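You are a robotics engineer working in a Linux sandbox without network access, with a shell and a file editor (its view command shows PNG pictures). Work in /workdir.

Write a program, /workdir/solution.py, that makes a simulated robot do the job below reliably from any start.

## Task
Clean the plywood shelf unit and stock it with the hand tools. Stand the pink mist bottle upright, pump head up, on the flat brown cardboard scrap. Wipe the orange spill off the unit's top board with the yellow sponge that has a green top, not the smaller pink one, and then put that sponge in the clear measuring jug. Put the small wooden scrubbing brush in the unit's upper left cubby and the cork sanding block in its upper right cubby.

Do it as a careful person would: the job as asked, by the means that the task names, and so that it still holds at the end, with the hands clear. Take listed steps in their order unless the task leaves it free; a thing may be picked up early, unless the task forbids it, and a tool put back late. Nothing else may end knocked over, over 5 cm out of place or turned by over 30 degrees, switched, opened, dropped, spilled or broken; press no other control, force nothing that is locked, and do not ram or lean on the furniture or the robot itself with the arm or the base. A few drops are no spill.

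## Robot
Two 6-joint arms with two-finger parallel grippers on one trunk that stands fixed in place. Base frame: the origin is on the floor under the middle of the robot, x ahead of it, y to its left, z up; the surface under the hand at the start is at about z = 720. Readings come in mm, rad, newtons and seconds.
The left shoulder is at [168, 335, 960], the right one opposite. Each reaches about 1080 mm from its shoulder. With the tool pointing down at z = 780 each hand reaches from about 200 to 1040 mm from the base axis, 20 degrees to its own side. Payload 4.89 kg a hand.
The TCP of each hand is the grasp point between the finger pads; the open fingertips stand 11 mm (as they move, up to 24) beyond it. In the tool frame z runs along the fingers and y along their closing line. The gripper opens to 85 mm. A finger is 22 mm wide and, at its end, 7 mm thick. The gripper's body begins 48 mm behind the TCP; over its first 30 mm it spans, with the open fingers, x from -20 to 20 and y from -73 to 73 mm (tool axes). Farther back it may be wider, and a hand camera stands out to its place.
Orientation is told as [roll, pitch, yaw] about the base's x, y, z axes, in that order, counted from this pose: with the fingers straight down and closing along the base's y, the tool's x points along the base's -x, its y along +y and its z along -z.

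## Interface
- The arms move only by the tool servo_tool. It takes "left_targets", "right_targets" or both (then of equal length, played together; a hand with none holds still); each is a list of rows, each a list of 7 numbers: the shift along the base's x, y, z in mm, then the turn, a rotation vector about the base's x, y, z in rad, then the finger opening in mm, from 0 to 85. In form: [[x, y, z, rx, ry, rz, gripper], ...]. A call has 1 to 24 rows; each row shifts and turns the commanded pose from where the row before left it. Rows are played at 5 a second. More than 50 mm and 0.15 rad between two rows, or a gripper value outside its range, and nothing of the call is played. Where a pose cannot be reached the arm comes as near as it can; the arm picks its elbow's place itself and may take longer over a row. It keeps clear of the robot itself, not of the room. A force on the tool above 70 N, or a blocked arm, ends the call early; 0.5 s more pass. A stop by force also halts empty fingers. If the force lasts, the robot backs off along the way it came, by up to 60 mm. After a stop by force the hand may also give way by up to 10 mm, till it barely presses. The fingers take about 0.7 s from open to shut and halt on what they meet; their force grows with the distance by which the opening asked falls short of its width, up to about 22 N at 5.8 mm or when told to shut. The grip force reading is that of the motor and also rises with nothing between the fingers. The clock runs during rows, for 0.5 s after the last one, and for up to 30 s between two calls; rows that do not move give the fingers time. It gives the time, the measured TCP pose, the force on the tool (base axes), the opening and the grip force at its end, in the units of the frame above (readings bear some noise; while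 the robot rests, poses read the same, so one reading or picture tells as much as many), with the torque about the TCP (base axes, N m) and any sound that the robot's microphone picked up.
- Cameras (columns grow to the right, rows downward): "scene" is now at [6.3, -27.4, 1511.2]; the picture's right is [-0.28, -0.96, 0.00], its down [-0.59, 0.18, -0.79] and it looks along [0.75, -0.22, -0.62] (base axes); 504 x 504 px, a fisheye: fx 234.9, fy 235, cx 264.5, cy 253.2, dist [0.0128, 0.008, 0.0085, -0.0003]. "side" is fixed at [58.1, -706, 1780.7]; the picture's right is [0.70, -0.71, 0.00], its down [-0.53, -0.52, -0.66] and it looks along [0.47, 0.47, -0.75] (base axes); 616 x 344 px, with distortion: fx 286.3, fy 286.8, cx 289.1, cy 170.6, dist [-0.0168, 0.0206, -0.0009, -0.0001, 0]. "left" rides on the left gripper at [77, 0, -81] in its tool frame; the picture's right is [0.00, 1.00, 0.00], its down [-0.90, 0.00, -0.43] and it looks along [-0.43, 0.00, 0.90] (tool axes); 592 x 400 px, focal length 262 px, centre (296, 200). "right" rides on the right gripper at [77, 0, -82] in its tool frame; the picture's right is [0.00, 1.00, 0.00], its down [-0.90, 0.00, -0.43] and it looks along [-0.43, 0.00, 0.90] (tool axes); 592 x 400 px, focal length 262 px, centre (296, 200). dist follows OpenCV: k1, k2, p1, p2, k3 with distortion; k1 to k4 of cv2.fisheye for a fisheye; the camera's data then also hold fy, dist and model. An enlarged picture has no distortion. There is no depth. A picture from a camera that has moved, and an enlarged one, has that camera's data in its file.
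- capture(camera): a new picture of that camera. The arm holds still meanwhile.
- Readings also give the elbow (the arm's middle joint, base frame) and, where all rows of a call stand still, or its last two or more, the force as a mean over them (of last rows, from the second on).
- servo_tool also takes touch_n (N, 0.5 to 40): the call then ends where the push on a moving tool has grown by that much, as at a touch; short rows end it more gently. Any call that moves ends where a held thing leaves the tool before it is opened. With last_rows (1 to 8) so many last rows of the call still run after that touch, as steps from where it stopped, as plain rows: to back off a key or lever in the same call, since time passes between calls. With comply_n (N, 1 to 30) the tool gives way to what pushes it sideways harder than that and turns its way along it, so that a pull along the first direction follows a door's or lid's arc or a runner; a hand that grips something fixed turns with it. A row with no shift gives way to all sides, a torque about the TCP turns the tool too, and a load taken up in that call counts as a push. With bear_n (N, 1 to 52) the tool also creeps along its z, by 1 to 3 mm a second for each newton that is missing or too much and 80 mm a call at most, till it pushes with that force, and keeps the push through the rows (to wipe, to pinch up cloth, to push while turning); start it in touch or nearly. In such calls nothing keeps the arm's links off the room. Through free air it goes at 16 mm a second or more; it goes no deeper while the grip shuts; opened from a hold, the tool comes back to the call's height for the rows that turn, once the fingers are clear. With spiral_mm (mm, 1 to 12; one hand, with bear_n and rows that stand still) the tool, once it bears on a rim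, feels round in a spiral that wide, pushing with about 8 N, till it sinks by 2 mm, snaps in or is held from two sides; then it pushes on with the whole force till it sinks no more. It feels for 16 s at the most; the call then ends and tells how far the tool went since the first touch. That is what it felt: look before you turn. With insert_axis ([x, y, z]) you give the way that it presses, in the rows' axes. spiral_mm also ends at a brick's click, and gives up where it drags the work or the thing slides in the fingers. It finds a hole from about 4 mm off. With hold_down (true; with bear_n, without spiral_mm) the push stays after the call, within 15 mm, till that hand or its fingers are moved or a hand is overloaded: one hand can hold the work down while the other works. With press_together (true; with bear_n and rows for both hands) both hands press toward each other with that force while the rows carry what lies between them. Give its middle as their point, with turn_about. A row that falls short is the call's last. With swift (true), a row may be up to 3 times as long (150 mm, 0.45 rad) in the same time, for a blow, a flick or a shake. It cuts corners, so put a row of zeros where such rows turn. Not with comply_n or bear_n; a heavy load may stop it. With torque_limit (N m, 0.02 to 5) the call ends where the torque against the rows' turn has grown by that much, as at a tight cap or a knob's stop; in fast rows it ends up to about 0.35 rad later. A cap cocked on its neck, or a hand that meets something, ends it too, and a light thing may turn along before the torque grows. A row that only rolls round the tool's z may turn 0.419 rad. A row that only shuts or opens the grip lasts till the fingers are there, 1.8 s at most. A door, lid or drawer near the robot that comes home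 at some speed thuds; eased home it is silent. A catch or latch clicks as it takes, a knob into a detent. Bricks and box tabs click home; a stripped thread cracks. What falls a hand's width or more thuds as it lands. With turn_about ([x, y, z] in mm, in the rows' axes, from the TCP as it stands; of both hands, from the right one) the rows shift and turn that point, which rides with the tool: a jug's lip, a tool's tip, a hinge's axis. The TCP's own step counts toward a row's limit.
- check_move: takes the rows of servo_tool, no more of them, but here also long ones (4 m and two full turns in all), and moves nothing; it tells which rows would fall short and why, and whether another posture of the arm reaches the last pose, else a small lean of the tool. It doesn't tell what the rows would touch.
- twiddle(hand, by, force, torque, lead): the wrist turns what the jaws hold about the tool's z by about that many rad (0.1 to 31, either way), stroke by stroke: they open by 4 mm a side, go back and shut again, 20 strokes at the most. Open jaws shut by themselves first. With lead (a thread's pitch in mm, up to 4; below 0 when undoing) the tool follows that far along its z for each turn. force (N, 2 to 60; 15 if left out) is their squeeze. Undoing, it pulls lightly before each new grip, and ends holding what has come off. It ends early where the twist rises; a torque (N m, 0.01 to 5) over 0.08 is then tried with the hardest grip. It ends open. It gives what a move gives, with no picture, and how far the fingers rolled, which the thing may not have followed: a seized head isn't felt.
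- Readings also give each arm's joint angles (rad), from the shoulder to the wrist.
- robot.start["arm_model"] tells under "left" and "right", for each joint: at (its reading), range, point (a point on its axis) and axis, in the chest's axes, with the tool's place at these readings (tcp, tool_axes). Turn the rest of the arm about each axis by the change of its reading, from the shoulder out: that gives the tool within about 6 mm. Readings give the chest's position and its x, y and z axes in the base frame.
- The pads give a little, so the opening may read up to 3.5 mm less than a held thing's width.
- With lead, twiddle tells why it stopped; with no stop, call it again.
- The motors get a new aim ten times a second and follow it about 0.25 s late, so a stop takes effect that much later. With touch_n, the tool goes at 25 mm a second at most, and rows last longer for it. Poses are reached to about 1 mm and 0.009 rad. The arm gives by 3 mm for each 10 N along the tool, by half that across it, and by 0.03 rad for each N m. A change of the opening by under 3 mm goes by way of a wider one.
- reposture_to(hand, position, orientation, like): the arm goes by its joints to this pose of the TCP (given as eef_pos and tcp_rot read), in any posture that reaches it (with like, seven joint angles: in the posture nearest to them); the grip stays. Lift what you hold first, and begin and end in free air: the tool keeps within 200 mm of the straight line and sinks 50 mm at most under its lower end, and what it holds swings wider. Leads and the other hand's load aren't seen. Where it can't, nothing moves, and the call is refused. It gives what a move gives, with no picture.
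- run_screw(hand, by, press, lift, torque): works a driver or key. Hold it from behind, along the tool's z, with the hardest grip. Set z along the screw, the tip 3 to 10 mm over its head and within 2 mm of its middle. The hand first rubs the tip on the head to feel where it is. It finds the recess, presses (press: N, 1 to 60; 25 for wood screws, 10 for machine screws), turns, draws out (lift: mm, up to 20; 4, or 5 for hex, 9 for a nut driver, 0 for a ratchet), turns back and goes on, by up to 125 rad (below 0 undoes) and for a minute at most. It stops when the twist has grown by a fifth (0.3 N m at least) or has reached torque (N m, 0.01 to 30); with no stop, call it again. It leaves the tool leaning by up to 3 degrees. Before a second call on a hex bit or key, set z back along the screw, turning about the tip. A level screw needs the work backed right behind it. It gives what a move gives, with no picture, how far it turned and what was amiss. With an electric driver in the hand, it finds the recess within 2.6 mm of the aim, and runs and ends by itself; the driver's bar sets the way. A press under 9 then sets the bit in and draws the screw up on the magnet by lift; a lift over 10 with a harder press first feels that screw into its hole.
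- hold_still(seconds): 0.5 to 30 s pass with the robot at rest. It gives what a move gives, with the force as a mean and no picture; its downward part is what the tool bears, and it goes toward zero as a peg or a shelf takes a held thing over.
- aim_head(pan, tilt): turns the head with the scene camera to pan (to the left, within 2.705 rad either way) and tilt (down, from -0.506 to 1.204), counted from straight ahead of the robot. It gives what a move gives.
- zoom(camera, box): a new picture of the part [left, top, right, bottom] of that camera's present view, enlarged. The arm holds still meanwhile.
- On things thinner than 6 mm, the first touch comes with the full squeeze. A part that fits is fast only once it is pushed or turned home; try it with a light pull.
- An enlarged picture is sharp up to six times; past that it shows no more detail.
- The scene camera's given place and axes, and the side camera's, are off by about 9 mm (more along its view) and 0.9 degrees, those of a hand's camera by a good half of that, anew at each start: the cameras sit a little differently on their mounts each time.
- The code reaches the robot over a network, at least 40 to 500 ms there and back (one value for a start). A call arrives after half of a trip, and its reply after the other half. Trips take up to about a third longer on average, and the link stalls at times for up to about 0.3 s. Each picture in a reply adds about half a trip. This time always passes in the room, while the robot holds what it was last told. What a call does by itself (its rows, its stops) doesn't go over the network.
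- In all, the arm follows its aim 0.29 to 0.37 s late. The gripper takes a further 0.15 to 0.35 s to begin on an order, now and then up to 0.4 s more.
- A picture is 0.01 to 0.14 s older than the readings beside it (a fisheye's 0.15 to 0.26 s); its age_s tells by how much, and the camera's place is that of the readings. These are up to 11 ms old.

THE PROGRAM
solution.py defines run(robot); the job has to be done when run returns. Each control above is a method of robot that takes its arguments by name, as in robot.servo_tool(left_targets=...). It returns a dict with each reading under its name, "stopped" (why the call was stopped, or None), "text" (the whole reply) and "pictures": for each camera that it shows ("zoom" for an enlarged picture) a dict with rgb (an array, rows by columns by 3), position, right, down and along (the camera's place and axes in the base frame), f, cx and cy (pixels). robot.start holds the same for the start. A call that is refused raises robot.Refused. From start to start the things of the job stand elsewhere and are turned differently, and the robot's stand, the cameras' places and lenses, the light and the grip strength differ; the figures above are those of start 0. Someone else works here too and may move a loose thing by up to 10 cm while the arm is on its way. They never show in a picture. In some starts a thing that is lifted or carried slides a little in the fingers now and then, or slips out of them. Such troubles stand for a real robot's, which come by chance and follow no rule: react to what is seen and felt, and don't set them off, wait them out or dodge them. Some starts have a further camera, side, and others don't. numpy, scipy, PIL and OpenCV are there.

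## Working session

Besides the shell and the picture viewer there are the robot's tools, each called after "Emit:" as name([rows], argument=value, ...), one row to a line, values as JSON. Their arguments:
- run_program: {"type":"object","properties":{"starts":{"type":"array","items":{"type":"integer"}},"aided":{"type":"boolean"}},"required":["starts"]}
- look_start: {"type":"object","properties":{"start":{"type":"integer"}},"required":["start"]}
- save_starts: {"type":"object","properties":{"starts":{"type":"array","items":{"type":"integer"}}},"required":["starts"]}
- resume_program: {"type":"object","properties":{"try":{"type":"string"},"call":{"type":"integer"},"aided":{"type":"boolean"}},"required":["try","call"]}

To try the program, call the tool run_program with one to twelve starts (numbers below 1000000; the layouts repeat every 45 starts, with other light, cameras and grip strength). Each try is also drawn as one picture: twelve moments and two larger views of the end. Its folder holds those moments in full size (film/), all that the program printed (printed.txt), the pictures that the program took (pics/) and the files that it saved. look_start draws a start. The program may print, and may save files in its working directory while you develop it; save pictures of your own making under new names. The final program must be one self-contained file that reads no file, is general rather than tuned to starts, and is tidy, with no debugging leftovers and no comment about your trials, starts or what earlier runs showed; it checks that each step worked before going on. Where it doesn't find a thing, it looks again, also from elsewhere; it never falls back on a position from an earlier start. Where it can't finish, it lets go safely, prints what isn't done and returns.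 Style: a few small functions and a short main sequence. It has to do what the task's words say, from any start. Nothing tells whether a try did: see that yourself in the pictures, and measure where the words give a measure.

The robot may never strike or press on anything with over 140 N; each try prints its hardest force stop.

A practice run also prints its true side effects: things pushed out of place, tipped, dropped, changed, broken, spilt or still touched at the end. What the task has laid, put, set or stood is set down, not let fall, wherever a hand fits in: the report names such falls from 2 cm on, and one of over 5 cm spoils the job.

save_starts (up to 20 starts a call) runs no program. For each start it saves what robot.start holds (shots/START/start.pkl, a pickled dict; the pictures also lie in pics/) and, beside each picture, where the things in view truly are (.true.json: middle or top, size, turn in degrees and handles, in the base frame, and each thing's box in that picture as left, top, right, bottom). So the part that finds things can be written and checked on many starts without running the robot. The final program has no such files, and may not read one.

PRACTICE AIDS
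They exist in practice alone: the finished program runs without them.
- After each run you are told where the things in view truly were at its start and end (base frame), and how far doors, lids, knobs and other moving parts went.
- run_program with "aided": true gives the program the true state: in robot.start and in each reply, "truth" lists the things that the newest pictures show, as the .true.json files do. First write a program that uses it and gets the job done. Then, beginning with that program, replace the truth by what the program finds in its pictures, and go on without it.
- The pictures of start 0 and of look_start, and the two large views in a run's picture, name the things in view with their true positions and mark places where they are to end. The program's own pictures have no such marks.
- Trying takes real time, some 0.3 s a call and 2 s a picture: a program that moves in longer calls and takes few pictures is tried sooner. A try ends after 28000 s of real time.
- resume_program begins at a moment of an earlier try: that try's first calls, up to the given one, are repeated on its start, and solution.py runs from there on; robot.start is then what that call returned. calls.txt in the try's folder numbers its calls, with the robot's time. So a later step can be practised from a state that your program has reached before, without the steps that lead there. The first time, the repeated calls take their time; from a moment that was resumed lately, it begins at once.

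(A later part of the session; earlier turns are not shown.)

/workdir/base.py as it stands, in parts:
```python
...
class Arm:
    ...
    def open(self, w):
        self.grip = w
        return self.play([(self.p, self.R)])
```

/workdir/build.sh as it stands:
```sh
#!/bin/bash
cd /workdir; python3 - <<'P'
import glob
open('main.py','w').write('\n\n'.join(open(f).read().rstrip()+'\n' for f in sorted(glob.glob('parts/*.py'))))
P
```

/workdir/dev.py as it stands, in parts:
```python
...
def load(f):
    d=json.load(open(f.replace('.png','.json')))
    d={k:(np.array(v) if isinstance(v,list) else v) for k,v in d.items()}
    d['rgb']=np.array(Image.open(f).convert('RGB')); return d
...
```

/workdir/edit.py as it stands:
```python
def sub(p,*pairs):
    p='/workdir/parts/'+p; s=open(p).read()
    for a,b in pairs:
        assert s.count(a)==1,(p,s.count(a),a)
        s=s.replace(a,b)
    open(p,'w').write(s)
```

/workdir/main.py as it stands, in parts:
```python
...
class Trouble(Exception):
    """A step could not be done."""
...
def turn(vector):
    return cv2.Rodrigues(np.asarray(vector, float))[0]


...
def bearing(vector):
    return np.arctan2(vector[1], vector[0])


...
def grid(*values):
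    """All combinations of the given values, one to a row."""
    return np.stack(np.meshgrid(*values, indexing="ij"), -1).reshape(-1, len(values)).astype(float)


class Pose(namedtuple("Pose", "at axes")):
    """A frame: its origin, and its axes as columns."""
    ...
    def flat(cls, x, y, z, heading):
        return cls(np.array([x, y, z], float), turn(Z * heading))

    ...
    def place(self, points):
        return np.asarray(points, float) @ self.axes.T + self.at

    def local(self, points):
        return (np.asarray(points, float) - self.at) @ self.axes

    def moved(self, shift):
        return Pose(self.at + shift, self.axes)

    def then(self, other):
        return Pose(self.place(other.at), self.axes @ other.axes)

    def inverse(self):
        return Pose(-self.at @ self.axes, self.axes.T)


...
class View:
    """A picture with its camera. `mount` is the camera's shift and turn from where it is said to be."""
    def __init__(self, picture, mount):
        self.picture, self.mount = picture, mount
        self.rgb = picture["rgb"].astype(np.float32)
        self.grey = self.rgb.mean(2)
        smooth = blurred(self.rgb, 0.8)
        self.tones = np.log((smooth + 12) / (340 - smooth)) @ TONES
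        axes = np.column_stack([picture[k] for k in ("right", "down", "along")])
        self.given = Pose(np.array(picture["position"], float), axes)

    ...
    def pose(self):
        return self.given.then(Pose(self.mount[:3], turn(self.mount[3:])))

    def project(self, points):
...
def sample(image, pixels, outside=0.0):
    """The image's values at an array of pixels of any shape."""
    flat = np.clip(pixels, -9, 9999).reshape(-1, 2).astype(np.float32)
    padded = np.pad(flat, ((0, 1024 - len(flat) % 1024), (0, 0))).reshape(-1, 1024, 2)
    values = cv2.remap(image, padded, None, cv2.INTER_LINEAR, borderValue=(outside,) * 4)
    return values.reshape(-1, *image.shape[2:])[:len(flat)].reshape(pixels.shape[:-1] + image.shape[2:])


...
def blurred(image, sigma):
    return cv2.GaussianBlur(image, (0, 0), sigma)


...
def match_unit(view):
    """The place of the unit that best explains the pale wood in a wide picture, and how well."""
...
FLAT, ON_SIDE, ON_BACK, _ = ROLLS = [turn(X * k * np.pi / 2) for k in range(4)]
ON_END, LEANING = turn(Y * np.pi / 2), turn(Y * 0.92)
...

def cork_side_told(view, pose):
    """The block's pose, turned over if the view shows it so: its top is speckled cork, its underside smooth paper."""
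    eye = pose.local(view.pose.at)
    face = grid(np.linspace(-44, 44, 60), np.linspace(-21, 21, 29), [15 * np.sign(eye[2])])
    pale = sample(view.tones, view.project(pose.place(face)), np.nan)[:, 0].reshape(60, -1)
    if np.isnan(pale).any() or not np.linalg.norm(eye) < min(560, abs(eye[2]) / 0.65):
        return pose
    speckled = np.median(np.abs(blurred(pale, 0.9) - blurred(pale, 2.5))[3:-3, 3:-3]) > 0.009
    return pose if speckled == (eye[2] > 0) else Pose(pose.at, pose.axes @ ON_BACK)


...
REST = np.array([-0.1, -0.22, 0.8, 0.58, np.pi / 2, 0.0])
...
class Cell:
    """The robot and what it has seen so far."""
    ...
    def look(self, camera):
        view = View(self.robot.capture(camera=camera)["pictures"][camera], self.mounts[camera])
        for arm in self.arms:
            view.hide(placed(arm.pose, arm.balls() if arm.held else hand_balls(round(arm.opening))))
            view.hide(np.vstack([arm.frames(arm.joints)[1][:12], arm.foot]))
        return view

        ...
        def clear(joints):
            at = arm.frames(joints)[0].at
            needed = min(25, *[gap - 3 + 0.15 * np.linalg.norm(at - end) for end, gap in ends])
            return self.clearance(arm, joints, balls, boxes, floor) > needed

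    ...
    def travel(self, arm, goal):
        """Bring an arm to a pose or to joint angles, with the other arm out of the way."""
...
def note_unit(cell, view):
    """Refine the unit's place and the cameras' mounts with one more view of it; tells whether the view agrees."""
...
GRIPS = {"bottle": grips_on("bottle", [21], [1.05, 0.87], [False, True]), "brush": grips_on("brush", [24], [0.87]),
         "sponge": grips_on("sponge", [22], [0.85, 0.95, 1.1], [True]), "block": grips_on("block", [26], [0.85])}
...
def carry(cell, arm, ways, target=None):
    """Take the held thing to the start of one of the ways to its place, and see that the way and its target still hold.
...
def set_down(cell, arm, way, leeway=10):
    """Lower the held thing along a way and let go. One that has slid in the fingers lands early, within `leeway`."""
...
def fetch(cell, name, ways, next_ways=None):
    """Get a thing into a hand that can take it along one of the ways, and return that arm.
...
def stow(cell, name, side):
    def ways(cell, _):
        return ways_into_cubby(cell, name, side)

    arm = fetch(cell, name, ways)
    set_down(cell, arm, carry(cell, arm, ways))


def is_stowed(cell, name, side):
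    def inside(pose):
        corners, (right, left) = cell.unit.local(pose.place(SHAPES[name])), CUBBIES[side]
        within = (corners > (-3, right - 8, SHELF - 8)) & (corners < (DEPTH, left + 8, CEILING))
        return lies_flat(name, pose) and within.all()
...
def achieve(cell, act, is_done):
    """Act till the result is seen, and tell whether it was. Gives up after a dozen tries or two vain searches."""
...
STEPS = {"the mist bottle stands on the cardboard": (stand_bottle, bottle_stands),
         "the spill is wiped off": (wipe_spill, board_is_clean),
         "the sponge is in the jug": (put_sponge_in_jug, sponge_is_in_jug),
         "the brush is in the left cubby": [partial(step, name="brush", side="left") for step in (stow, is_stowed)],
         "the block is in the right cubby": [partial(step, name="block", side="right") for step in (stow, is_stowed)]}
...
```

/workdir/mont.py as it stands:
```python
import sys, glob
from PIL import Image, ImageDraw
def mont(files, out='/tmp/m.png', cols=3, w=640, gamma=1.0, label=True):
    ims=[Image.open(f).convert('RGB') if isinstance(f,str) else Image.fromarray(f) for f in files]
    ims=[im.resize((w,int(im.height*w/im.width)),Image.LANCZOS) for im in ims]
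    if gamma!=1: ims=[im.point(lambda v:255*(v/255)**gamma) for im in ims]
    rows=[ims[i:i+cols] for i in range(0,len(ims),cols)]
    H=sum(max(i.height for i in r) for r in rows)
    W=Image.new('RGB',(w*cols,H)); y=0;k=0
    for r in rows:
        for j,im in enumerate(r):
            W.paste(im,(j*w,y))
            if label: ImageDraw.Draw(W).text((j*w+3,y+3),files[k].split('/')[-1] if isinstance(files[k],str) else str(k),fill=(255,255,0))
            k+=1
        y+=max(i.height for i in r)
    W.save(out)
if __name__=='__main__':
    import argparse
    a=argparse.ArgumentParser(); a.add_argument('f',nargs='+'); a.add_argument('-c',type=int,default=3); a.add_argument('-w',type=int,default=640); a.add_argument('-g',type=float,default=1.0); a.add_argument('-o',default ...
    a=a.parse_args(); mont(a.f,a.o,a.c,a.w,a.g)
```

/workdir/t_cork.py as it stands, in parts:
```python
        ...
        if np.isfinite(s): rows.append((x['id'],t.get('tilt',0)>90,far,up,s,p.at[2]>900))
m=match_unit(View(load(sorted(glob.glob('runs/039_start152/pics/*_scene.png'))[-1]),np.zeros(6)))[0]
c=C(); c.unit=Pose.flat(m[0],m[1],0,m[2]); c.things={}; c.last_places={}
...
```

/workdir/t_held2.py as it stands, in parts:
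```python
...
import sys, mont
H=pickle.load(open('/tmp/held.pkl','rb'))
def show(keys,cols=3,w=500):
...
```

```bash
cd /workdir; cat > t_held.py <<'E'
"""collect the views of a held brush/block in front of the cubbies"""
import sys, glob, json, pickle
from PIL import Image
from main import *
def pic(f):
    d=json.load(open(f[:-3]+'json')); d['rgb']=np.array(Image.open(f).convert('RGB')); return d
CAM=Pose(np.array([77.,0,-81]),np.array([[0,1,0],[-0.9026,0,-0.4305],[-0.4305,0,0.9026]]).T)
out=[]
for d in sorted(glob.glob('runs/0[2-4]*')):
    sc=sorted(glob.glob(d+'/pics/*_scene.png'))
    fs=sorted(glob.glob(d+'/pics/*_left.json')+glob.glob(d+'/pics/*_right.json'))
    c=[]
    for f in fs:
        j=json.load(open(f))
        if j['down'][2]>0.95 and 995<j['position'][2]<1020 and -0.3<j['along'][2]<-0.2: c.append(f)
    if not c or not sc: continue
    p=match_unit(View(pic(sc[-1]),np.zeros(6)))[0]; unit=Pose.flat(p[0],p[1],0,p[2])
    for f in c:
        v=View(pic(f[:-4]+'png'),np.zeros(6)); tool=v.given.then(CAM.inverse()); q=unit.local(tool.at)
        if not -200<q[0]<-100: continue
        out.append((f[:-4]+'png','brush' if q[1]>0 else 'block',tool))
pickle.dump([(f,n,tuple(t)) for f,n,t in out],open('/tmp/held.pkl','wb'))
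print(len(out),sum(n=='brush' for _,n,_ in out))
import mont
for name in ('brush','block'):
    ims=[]
    for f,n,t in out:
        if n==name:
            a=np.array(Image.open(f).convert('RGB'))[40:340,196:396].copy()
            cv2.putText(a,f.split('/')[1].replace('_start','/')+'#'+f.split('/')[-1][:3],(0,290),0,0.7,(255,255,0),2); ims.append(a)
    mont.mont(ims,out=f'/tmp/{name}.png',cols=20,w=90,label=False)
E
time OMP_NUM_THREADS=1 python -W ignore t_held.py
```

```text
185 87
real	0m39.689s
user	0m32.718s
sys	0m6.828s
```

View /tmp/brush.png

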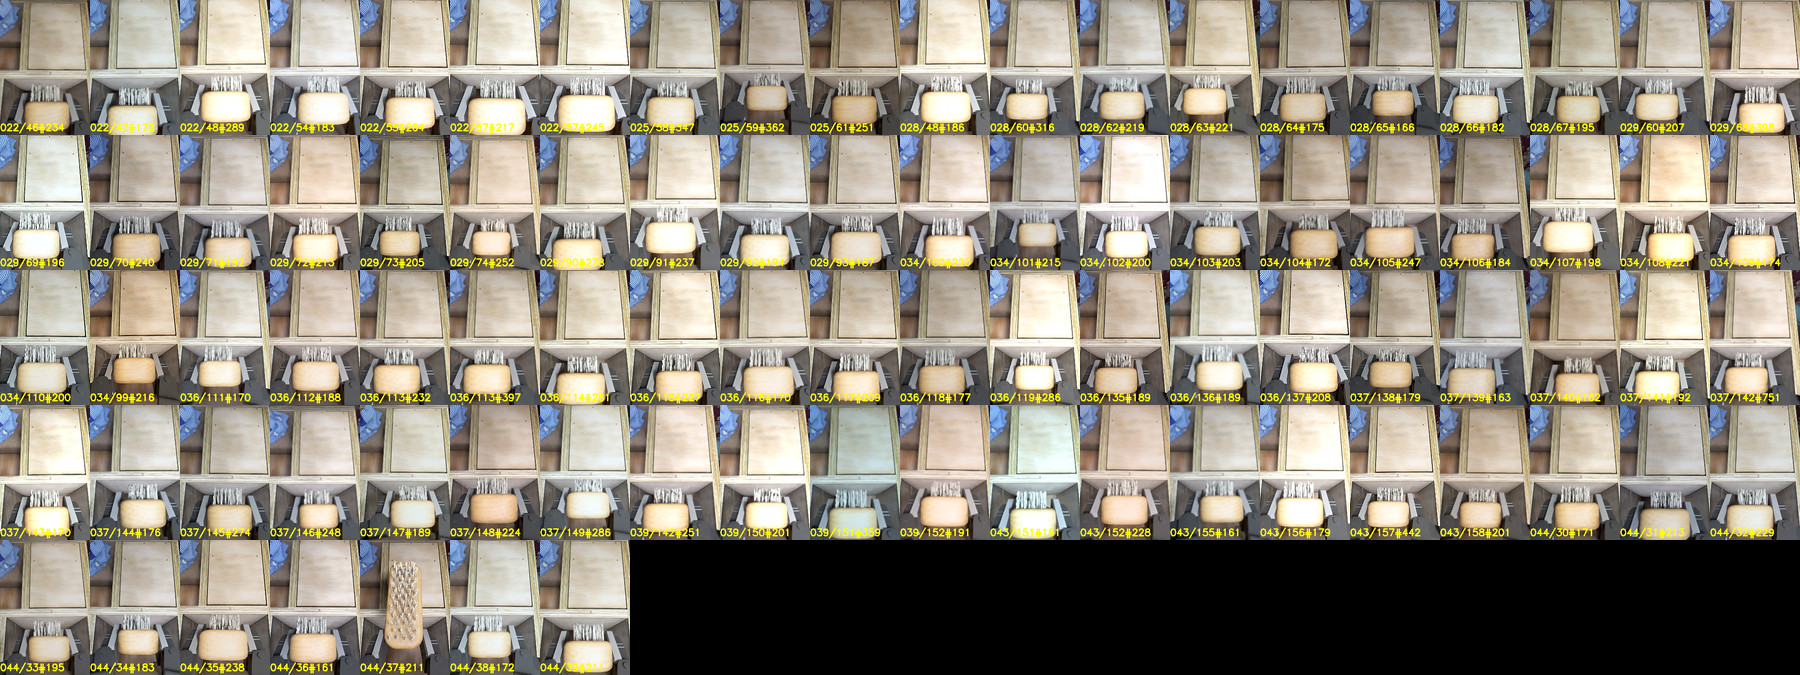

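View /tmp/block.png

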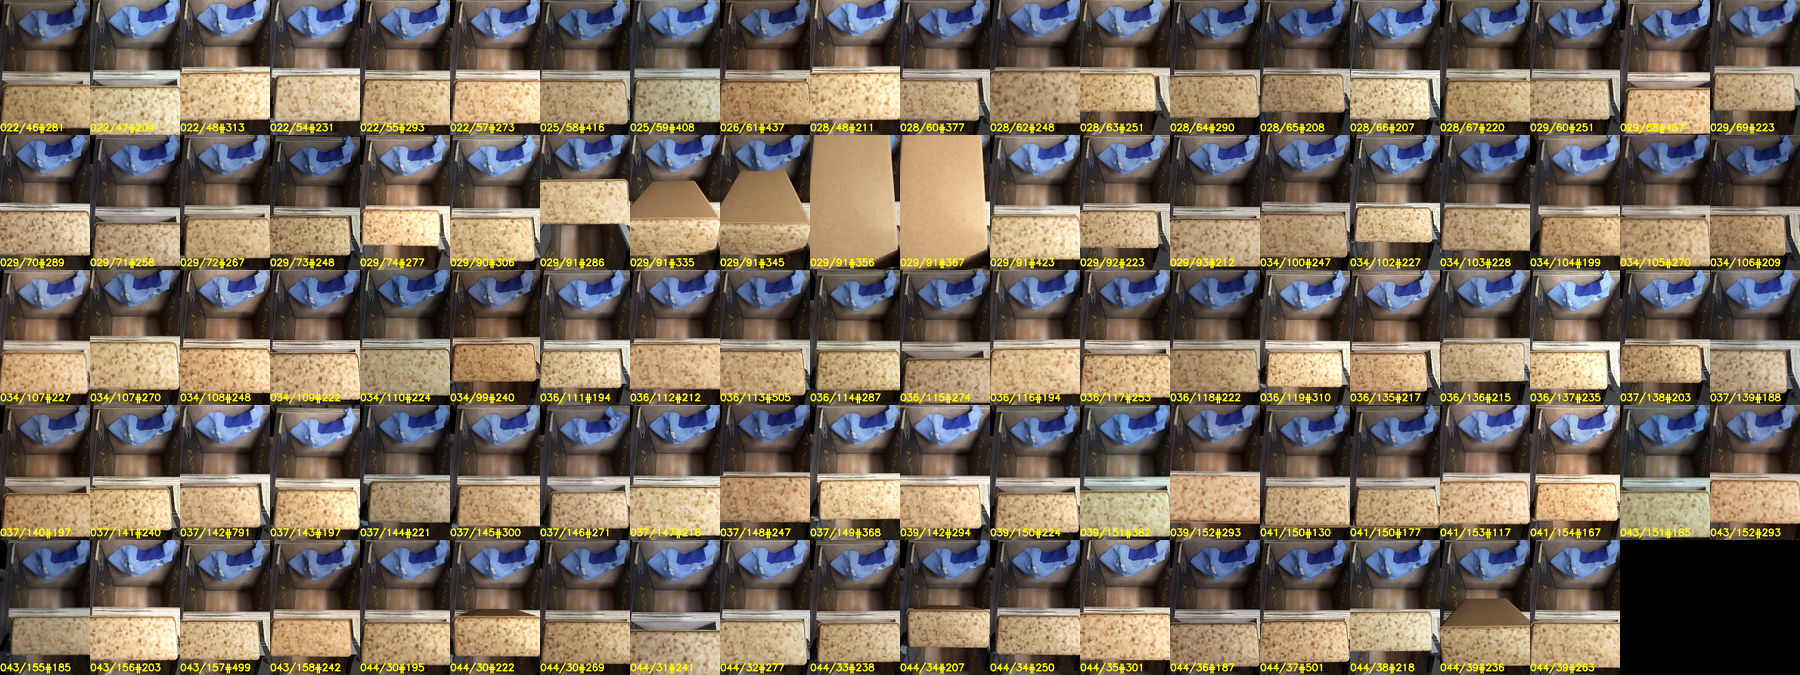

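```bash
cd /workdir; cat > t_held2.py <<'E'
import sys, glob, json, pickle
from PIL import Image
from main import *
def pic(f):
    d=json.load(open(f[:-3]+'json')); d['rgb']=np.array(Image.open(f).convert('RGB')); return d
def speckle(view, pose, length, width, z):
    face = grid(np.linspace(*length, 60), np.linspace(*width, 29), [z])
    pale = sample(view.tones, view.project(pose.place(face)), np.nan)[:, 0].reshape(60, -1)
    return np.median(np.abs(blurred(pale, 0.9) - blurred(pale, 2.5))[3:-3, 3:-3]), view.project(pose.place(face))
rows=[]
grip=GRIPS['brush'][0]
for f,n,t in pickle.load(open('/tmp/held.pkl','rb')):
    if n!='brush': continue
    v=View(pic(f),np.zeros(6)); tool=Pose(*t); r=[]
    for ang in (1.0,1.3):
        sw=Pose(tool.at,tool.axes@turn(Y*ang*np.sign(grip.axes[1,1]))).then(grip.inverse())
        s,px=speckle(v,sw,(-5,39),(-12,12),-16); r.append(s)
        r.append(max(speckle(v,sw.moved(sw.axes[:,1]*dy),(-5,39),(-12,12),-16)[0] for dy in range(-70,71,7)))
        if '044_start37' in f: print(ang,px.min(0),px.max(0))
    rows.append((f,r))
for k in range(4):
    rows.sort(key=lambda x:-x[1][k]); print(k,[(f.split('/')[1],round(float(r[k]),4)) for f,r in rows[:5]],'median',np.median([r[k] for _,r in rows]))
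E
OMP_NUM_THREADS=1 python -W ignore t_held2.py; sed -n 160,192p runs/044_start37/calls.txt | tr '\n' ';'; sed -n 536,800p solution.py | grep -n "def look" -A14
```

```text
1.0 [265.20020564 149.17848854] [325.81413155 208.74621905]
1.3 [262.30546737 127.27850391] [328.70872894 215.65209574]
0 [('044_start37', 0.1202), ('036_start137', 0.0294), ('028_start48', 0.0278), ('034_start107', 0.0268), ('029_start91', 0.0268)] median 0.01667115
1 [('036_start137', 0.1552), ('022_start57', 0.1418), ('029_start69', 0.1415), ('022_start57', 0.1389), ('036_start115', 0.1322)] median 0.10497175
2 [('044_start37', 0.1158), ('022_start57', 0.0227), ('034_start107', 0.0225), ('036_start137', 0.0224), ('037_start148', 0.022)] median 0.016296344
3 [('036_start137', 0.1543), ('029_start69', 0.1481), ('022_start57', 0.1464), ('022_start57', 0.1381), ('044_start37', 0.1356)] median 0.10817523
160 375.4 s check_move;161 379.0 s servo_tool;162 379.1 s capture;163 379.6 s check_move;164 383.7 s servo_tool;165 385.8 s servo_tool;166 385.9 s capture;167 391.7 s servo_tool;168 391.8 s capture;169 396.9 s servo_tool;170 399.1 s servo_tool;171 402.4 s servo_tool;172 403.2 s check_move;173 408.7 s servo_tool;174 411.2 s servo_tool;175 411.3 s capture;176 420.1 s servo_tool;177 423.5 s servo_tool;178 425.6 s servo_tool;179 428.8 s servo_tool;180 428.9 s check_move;181 434.5 s servo_tool;182 436.2 s servo_tool;183 436.3 s capture;184 436.6 s check_move;185 438.3 s servo_tool;186 438.4 s capture;187 439.0 s check_move;188 444.6 s servo_tool;189 446.3 s servo_tool;190 446.6 s check_move;191 452.1 s servo_tool;192 454.6 s servo_tool;147:    def look(self, camera):
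148-        view = View(self.robot.capture(camera=camera)["pictures"][camera], self.mounts[camera])
149-        for arm in self.arms:
150-            view.hide(placed(arm.pose, arm.balls() if arm.held else hand_balls(round(arm.opening))))
151-            view.hide(np.vstack([arm.frames(arm.joints)[1][:12], arm.foot]))
152-        return view
153-
154-    def enlarge(self, camera, view, points):
155-        """An enlarged picture of that part of the camera's present view which holds the points."""
156-        pixels, (height, width) = view.project(points), view.grey.shape
157-        corners = np.clip([pixels.min(0) - 8, pixels.max(0) + 8], 0, [width - 1, height - 1])
158-        reply = self.robot.zoom(camera=camera, box=[int(value) for value in corners.ravel()])
159-        return View(reply["pictures"]["zoom"], self.mounts[camera])
160-
161-    def boxes_of(self, names):
```

```bash
cd /workdir; PYTHONPATH=. python - <<'E'
from edit import sub
sub('35_finding.py',
('''def cork_side_told(view, pose):''',
'''def speckle(patch):
    """How much a patch of paleness varies from spot to spot."""
    return np.median(np.abs(blurred(patch, 0.9) - blurred(patch, 2.5))[3:-3, 3:-3])


def brush_dangles(view, tool):
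    """Whether bristles show under the fingertips, as they do when the held brush has swung down between them."""
    under = grid([0], np.linspace(-10, 10, 29), np.linspace(-60, -33, 40))
    pixels = view.project(Pose.flat(*tool.at, bearing(tool.axes[:, 2])).place(under))
    return speckle(np.log(sample(blurred(view.grey, 0.8), pixels) + 12).reshape(29, -1)) > 0.025


def cork_side_told(view, pose):'''),
('''    speckled = np.median(np.abs(blurred(pale, 0.9) - blurred(pale, 2.5))[3:-3, 3:-3]) > 0.009
    return pose if speckled == (eye[2] > 0) else Pose(pose.at, pose.axes @ ON_BACK)''',
'''    return pose if (speckle(pale) > 0.009) == (eye[2] > 0) else Pose(pose.at, pose.axes @ ON_BACK)'''))
sub('90_job.py',
('''    arm = fetch(cell, name, ways)
    set_down(cell, arm, carry(cell, arm, ways))


def is_stowed''',
'''    arm = fetch(cell, name, ways)
    way = carry(cell, arm, ways)
    if name == "brush" and brush_dangles(cell.look(arm.name), arm.pose):
        raise Trouble("the brush has swung down in the fingers")
    set_down(cell, arm, way)


def is_stowed'''))
E
./build.sh; diff solution.py main.py
cat > t_held3.py <<'E'
import json, pickle, main
from PIL import Image
from main import *
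def pic(f):
    d=json.load(open(f[:-3]+'json')); d['rgb']=np.array(Image.open(f).convert('RGB')); return d
got=[]; s0=main.speckle
main.speckle=lambda p:(got.append(s0(p)),got[-1])[1]
rows=[]
for f,n,t in pickle.load(open('/tmp/held.pkl','rb')):
    if n!='brush': continue
    v=View(pic(f),np.zeros(6)); tool=Pose(*t); got.clear()
    for dy in (0,-20,-14,-7,7,14,20): brush_dangles(v,tool.moved(tool.axes[:,1]*dy))
    for dz in (-4,4): brush_dangles(v,tool.moved(Z*dz))
    rows.append((f,[got[0],max(got[:7]),max(got[7:])]))
    if '044_start37' in f: print(np.round(got,4))
for k in range(3):
    rows.sort(key=lambda x:-x[1][k]); print(k,[(f.split('/')[1],round(float(r[k]),4)) for f,r in rows[:5]],'median',np.median([r[k] for _,r in rows]))
E
OMP_NUM_THREADS=1 python -W ignore t_held3.py
```

```text
433a434,445
> def speckle(patch):
>     """How much a patch of paleness varies from spot to spot."""
>     return np.median(np.abs(blurred(patch, 0.9) - blurred(patch, 2.5))[3:-3, 3:-3])
> 
> 
> def brush_dangles(view, tool):
>     """Whether bristles show under the fingertips, as they do when the held brush has swung down between them."""
>     under = grid([0], np.linspace(-10, 10, 29), np.linspace(-60, -33, 40))
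>     pixels = view.project(Pose.flat(*tool.at, bearing(tool.axes[:, 2])).place(under))
>     return speckle(np.log(sample(blurred(view.grey, 0.8), pixels) + 12).reshape(29, -1)) > 0.025
> 
> 
441,442c453
<     speckled = np.median(np.abs(blurred(pale, 0.9) - blurred(pale, 2.5))[3:-3, 3:-3]) > 0.009
<     return pose if speckled == (eye[2] > 0) else Pose(pose.at, pose.axes @ ON_BACK)
---
>     return pose if (speckle(pale) > 0.009) == (eye[2] > 0) else Pose(pose.at, pose.axes @ ON_BACK)
1484c1495,1498
<     set_down(cell, arm, carry(cell, arm, ways))
---
>     way = carry(cell, arm, ways)
>     if name == "brush" and brush_dangles(cell.look(arm.name), arm.pose):
>         raise Trouble("the brush has swung down in the fingers")
>     set_down(cell, arm, way)
[0.0575 0.0581 0.0633 0.058  0.0331 0.0212 0.0125 0.0589 0.0574]
0 [('044_start37', 0.0575), ('022_start57', 0.0181), ('022_start57', 0.0178), ('022_start48', 0.0174), ('044_start35', 0.0173)] median 0.008444309
1 [('044_start37', 0.0633), ('029_start70', 0.063), ('036_start115', 0.0618), ('037_start143', 0.0602), ('029_start68', 0.0576)] median 0.04411578
2 [('044_start37', 0.0589), ('034_start107', 0.03), ('044_start35', 0.0296), ('028_start48', 0.0287), ('029_start91', 0.0284)] median 0.01887536
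```

```bash
cd /workdir; cat > t_held4.py <<'E'
import json, pickle, main
from PIL import Image
from main import *
def pic(f):
    d=json.load(open(f[:-3]+'json')); d['rgb']=np.array(Image.open(f).convert('RGB')); return d
V=[(f,View(pic(f),np.zeros(6)),Pose(*t)) for f,n,t in pickle.load(open('/tmp/held.pkl','rb')) if n=='brush']
def meas(view,tool,lo,hi,mode):
    under = grid([0], np.linspace(-10, 10, 29), np.linspace(lo, hi, 40))
    pixels = view.project(Pose.flat(*tool.at, bearing(tool.axes[:, 2])).place(under))
    p=np.log(sample(view.grey, pixels) + 12).reshape(29, -1)
    if mode==0: return speckle(p)
    g=blurred(p,1.2)
    if mode==1: return min(np.median(np.abs(d)) for d in np.gradient(g))
    if mode==2: return np.median(np.abs(np.gradient(g)[1]))
for lo,hi in ((-60,-33),(-64,-38)):
  for mode in (0,1,2):
    neg0=[];neg=[];pos=[]
    for f,v,t in V:
        if '044_start37' in f: pos=[meas(v,t.moved(t.axes[:,1]*dy+Z*dz),lo,hi,mode) for dy in (0,-4,4) for dz in (0,-4,4)]
        else:
            neg0+=[meas(v,t.moved(Z*dz),lo,hi,mode) for dz in (0,-3,3)]
            neg+=[meas(v,t.moved(t.axes[:,1]*dy+Z*dz),lo,hi,mode) for dy in (-24,-16,-8,8,16,24) for dz in (0,-3,3)]
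    print(lo,hi,mode,'pos',round(min(pos),4),round(pos[0],4),'neg straight',round(max(neg0),4),'neg aside',round(max(neg),4),round(np.percentile(neg,99),4))
E
OMP_NUM_THREADS=1 python -W ignore t_held4.py
```

```text
-60 -33 0 pos 0.0542 0.0671 neg straight 0.0356 neg aside 0.1035 0.0708
-60 -33 1 pos 0.0184 0.0253 neg straight 0.0056 neg aside 0.0148 0.0124
-60 -33 2 pos 0.0184 0.0253 neg straight 0.012 neg aside 0.0148 0.0129
-64 -38 0 pos 0.0573 0.0674 neg straight 0.0153 neg aside 0.1141 0.0779
-64 -38 1 pos 0.0187 0.0257 neg straight 0.0045 neg aside 0.0137 0.0105
-64 -38 2 pos 0.0187 0.0257 neg straight 0.0085 neg aside 0.0137 0.0106
```

```bash
cd /workdir; PYTHONPATH=. python - <<'E'
from edit import sub
sub('35_finding.py',
('''def speckle(patch):
    """How much a patch of paleness varies from spot to spot."""
    return np.median(np.abs(blurred(patch, 0.9) - blurred(patch, 2.5))[3:-3, 3:-3])


def brush_dangles(view, tool):
    """Whether bristles show under the fingertips, as they do when the held brush has swung down between them."""
    under = grid([0], np.linspace(-10, 10, 29), np.linspace(-60, -33, 40))
    pixels = view.project(Pose.flat(*tool.at, bearing(tool.axes[:, 2])).place(under))
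    return speckle(np.log(sample(blurred(view.grey, 0.8), pixels) + 12).reshape(29, -1)) > 0.025
''',
'''def brush_dangles(view, tool):
    """Whether bristles hide the smooth drawer front under the fingers, as they do if the held brush has swung down."""
    under = grid([0], np.linspace(-10, 10, 29), np.linspace(-64, -38, 40))
    pixels = view.project(Pose.flat(*tool.at, bearing(tool.axes[:, 2])).place(under))
    pale = blurred(np.log(sample(view.grey, pixels) + 12).reshape(29, -1), 1.2)
    return np.median(np.abs(np.gradient(pale, axis=1))) > 0.015
'''),
('''    return pose if (speckle(pale) > 0.009) == (eye[2] > 0) else Pose(pose.at, pose.axes @ ON_BACK)''',
'''    speckled = np.median(np.abs(blurred(pale, 0.9) - blurred(pale, 2.5))[3:-3, 3:-3]) > 0.009
    return pose if speckled == (eye[2] > 0) else Pose(pose.at, pose.axes @ ON_BACK)'''))
E
./build.sh; diff solution.py main.py; awk 'length>120' main.py | wc -l
OMP_NUM_THREADS=1 python -W ignore - <<'E'
import json, pickle
from PIL import Image
from main import *
def pic(f):
    d=json.load(open(f[:-3]+'json')); d['rgb']=np.array(Image.open(f).convert('RGB')); return d
print([f for f,n,t in pickle.load(open('/tmp/held.pkl','rb')) if n=='brush' and brush_dangles(View(pic(f),np.zeros(6)),Pose(*t))])
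E
sed -n 670,692p main.py; sed -n '/^class Cell/,/def look/p' main.py; sed -n '/^def note_unit/,/^LOOKOUTS/p' main.py; grep -c capture <(sed -n 1,175p runs/044_start37/calls.txt); ls runs/044_start37/pics/*.png | awk -F/ '{print $NF}' | grep -n "211_left"; grep -n "capture\|zoom" runs/044_start37/calls.txt | sed -n 33,40p
```

```text
433a434,441
> def brush_dangles(view, tool):
>     """Whether bristles hide the smooth drawer front under the fingers, as they do if the held brush has swung down."""
>     under = grid([0], np.linspace(-10, 10, 29), np.linspace(-64, -38, 40))
>     pixels = view.project(Pose.flat(*tool.at, bearing(tool.axes[:, 2])).place(under))
>     pale = blurred(np.log(sample(view.grey, pixels) + 12).reshape(29, -1), 1.2)
>     return np.median(np.abs(np.gradient(pale, axis=1))) > 0.015
> 
> 
1484c1492,1495
<     set_down(cell, arm, carry(cell, arm, ways))
---
>     way = carry(cell, arm, ways)
>     if name == "brush" and brush_dangles(cell.look(arm.name), arm.pose):
>         raise Trouble("the brush has swung down in the fingers")
>     set_down(cell, arm, way)
0
['runs/044_start37/pics/211_left.png']


# ---------------------------------------------------------------- the work cell: what is known, and safe travel

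CRUISE = TABLE + 150
LOW_CRUISE = TABLE + 40  # for the bottle, which would bounce far if it fell from higher up


class Cell:
    """The robot and what it has seen so far."""

    def __init__(self, robot):
        self.robot = robot
        self.arms = [Arm(robot, "left"), Arm(robot, "right")]
        self.mounts = {camera: np.zeros(6) for camera in ("scene", "left", "right")}
        self.unit, self.unit_views, self.spill = None, [], None
        self.things, self.last_places, self.before_fall = {}, {}, {}
        self.fallen, self.elusive = set(), set()
        self.random = np.random.default_rng(0)

    def look(self, camera):
        view = View(self.robot.capture(camera=camera)["pictures"][camera], self.mounts[camera])
        for arm in self.arms:
class Cell:
    """The robot and what it has seen so far."""

    def __init__(self, robot):
        self.robot = robot
        self.arms = [Arm(robot, "left"), Arm(robot, "right")]
        self.mounts = {camera: np.zeros(6) for camera in ("scene", "left", "right")}
        self.unit, self.unit_views, self.spill = None, [], None
        self.things, self.last_places, self.before_fall = {}, {}, {}
        self.fallen, self.elusive = set(), set()
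        self.random = np.random.default_rng(0)

    def look(self, camera):
def note_unit(cell, view):
    """Refine the unit's place and the cameras' mounts with one more view of it; tells whether the view agrees."""
    place = np.array([*cell.unit.at[:2], cell.unit.heading])
    place, agreeing = fit_unit(cell.unit_views + [view], place, list(cell.mounts.values()))
    if agreeing < 40:
        return False
    cell.unit_views.append(view)
    cell.unit = Pose.flat(*place[:2], 0, place[2])
    return True


def find_unit(cell):
    """Lift both arms out of the head camera's sight and find the shelf unit with it."""
    for arm in cell.arms:
        arm.play(arm.poses_on([REST], 45))
    pan = bearing(match_unit(cell.look("scene"))[0])
    for shift in either_way(0, 0.6, 2):
        cell.robot.aim_head(pan=float(pan + shift), tilt=0.6)
        cell.robot.hold_still(seconds=0.5)
        view = cell.look("scene")
        place, fit = match_unit(view)
        cell.unit = Pose.flat(*place[:2], 0, place[2])
        corners = cell.unit.place(grid([0, DEPTH], [-OUTER, OUTER], [TABLE, CROWN]))
        if fit > 0.7 and note_unit(cell, cell.enlarge("scene", view, corners)):
            return
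    raise Trouble("the shelf unit wasn't found")


def measure_unit(cell, arm):
    """Look at the unit with the hand's camera from two sides of the hand, which also tells how that camera sits."""
    target = cell.unit.place([0, 0, 990])
    facing = cell.unit.heading + 0.6 * wrapped(bearing(target - arm.base) - cell.unit.heading)
    for leans, camera_over in (((1.3, 1.15, 1.0), [True]), ((0.8, 0.65, 0.95, 0.5), [False])):
        poses = cell.vantages(arm, target, (400, 340, 480, 580, 700), either_way(facing, 0.22, 3), leans, camera_over)
        for pose in islice(poses, 3):
            with suppress(Trouble):
                cell.travel(arm, pose)
                if note_unit(cell, cell.look(arm.name)):
                    break


# ---------------------------------------------------------------- looking for things

# How the hand's camera looks at each level: distances, leans, and whether the camera is over the fingers.
OUTLOOKS = {TABLE: ((520, 450, 600, 380), (0.26, 0.45, 0.1, 0.65), [False]),
            SHELF: ((260, 300, 230, 350), (1.0, 1.15, 0.85, 1.3), [True]),
            BOARD: ((260, 300, 230, 350), (0.8, 0.95, 0.65, 1.1), [True])}
# Places in the unit's frame which, looked at in turn, show all that the job's things can lie on.
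LOOKOUTS = [(-330, 200, TABLE), (-330, -330, TABLE), (60, 100, SHELF), (-330, -50, TABLE), (70, 0, BOARD),
35
40:211_left.png
162:162 379.1 s capture
166:166 385.9 s capture
168:168 391.8 s capture
175:175 411.3 s capture
183:183 436.3 s capture
186:186 438.4 s capture
193:193 454.8 s capture
200:200 470.9 s capture
```

```bash
cd /workdir; cp main.py good_045.py; cat > exp_swing.py <<'E'
import sys, json; sys.path.insert(0,'/workdir')
from PIL import Image
import main
from main import *
P='/workdir/runs/044_start37/pics/'
def pic(f):
    d=json.load(open(P+f+'.json')); d['rgb']=np.array(Image.open(P+f+'.png').convert('RGB')); return d
def prepare(cell):
    p=match_unit(View(pic('007_scene'),cell.mounts['scene']))[0]; cell.unit=Pose.flat(p[0],p[1],0,p[2])
    for f,c in (('008_zoom','scene'),('013_left','left'),('018_left','left'),('026_right','right'),('031_right','right')):
        print(note_unit(cell,View(pic(f),cell.mounts[c])))
    r=np.radians
    cell.things={'cardboard':Pose.flat(306,691,722,r(109)),'jug':Pose.flat(632,52,792,r(2)),'block':Pose.flat(444,475,735,r(-37)),
      'bottle':Pose(np.array([307,692,773.]),turn(Z*r(17))@ON_END),'sponge':Pose(np.array([632,52,767.]),ON_END)}
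def run(robot):
    cell=Cell(robot); prepare(cell)
    arm=cell.arms[0]; arm.held='brush',GRIPS['brush'][0]; arm.grip=0
    print(achieve(cell,*list(STEPS.values())[3]))
    for arm in cell.arms: cell.travel(arm,REST)
E
OMP_NUM_THREADS=1 python -W ignore -c "
from exp_swing import *
class C: pass
c=C(); c.mounts={k:np.zeros(6) for k in ('scene','left','right')}; c.unit_views=[]; prepare(c); print(c.unit, c.mounts)"; cp exp_swing.py solution.py
```

```text
True
True
True
True
True
Pose(at=array([645.63486221, 628.76777062,   0.        ]), axes=array([[ 0.70249816, -0.71168556,  0.        ],
       [ 0.71168556,  0.70249816,  0.        ],
       [ 0.        ,  0.        ,  1.        ]])) {'scene': array([ 5.01703620e+00,  6.99598085e+00,  9.11346938e+00, -2.86535041e-03,
        1.18900317e-02, -7.21600512e-03]), 'left': array([ 1.40580176, -1.81530444, -0.86530027,  0.00254686,  0.00448083,
        0.00879592]), 'right': array([ 2.14969958e+00, -3.26718679e+00,  2.48126112e+00,  1.16066222e-04,
        7.80718319e-03,  2.67914215e-05])}
```

Emit:
resume_program(try="044_start37", call=174, aided=false)

```text
start 37: the program ran to its end; ended at 719 s after 137 calls; force stops 0; side effects: none; picture: runs/045_start37/film.png
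truly, at the start (base frame, mm): mist bottle middle [592.0, 778.0, 966.0], turned -46.0 degrees; cardboard scrap middle [306.0, 691.0, 722.0], turned 109.0 degrees; sponge middle [436.0, 296.0, 736.0]; measuring jug middle [632.0, 52.0, 792.0], turned 2.0 degrees; small scrubbing brush middle [315.0, 453.0, 737.0], turned 92.0 degrees; upper left cubby top [673.0, 797.0, 949.0], turned -45.0 degrees; sanding block middle [444.0, 475.0, 735.0], turned -37.0 degrees; upper right cubby top [817.0, 654.0, 949.0], turned -45.0 degrees
truly, at the end (base frame, mm): mist bottle middle [307.0, 692.0, 778.0], turned 17.0 degrees; cardboard scrap middle [306.0, 691.0, 722.0], turned 109.0 degrees; sponge middle [623.0, 44.0, 772.0]; measuring jug middle [632.0, 52.0, 792.0], turned 2.0 degrees; small scrubbing brush middle [621.0, 744.0, 966.0], turned 45.0 degrees; sanding block middle [419.0, 434.0, 735.0], turned 9.0 degrees; upper right cubby top [817.0, 654.0, 949.0], turned -45.0 degrees
truly, parts that move: mist button slides from 0 (shut) to 5 (open) mm: -0 at the start, -0 to -0 on the way, -0 at the end; plywood drawer slides from 0 (shut) to 190 (open) mm: 0 at the start, 0 to 0 on the way, 0 at the end; spray cleaner trigger turns from 0 (shut) to 20 (open) degrees: -0 at the start, -0 to -0 on the way, -0 at the end
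True
True
True
True
True
Trouble: the brush has swung down in the fingers
Trouble: withdrawing the hand: stopped in row 13 (left hand): the held thing left the tool; the commanded pose is now the measured one
Trouble: withdrawing the hand: stopped in row 13 (left hand): the held thing left the tool; the commanded pose is now the measured one
True
```

```bash
cd /workdir; cp good_045.py solution.py; ls runs | tail -2
```

```text
044_start39
045_start37
```

```bash
cd /workdir; cmp solution.py main.py && cmp solution.py good_045.py && echo same
```

```text
same
```

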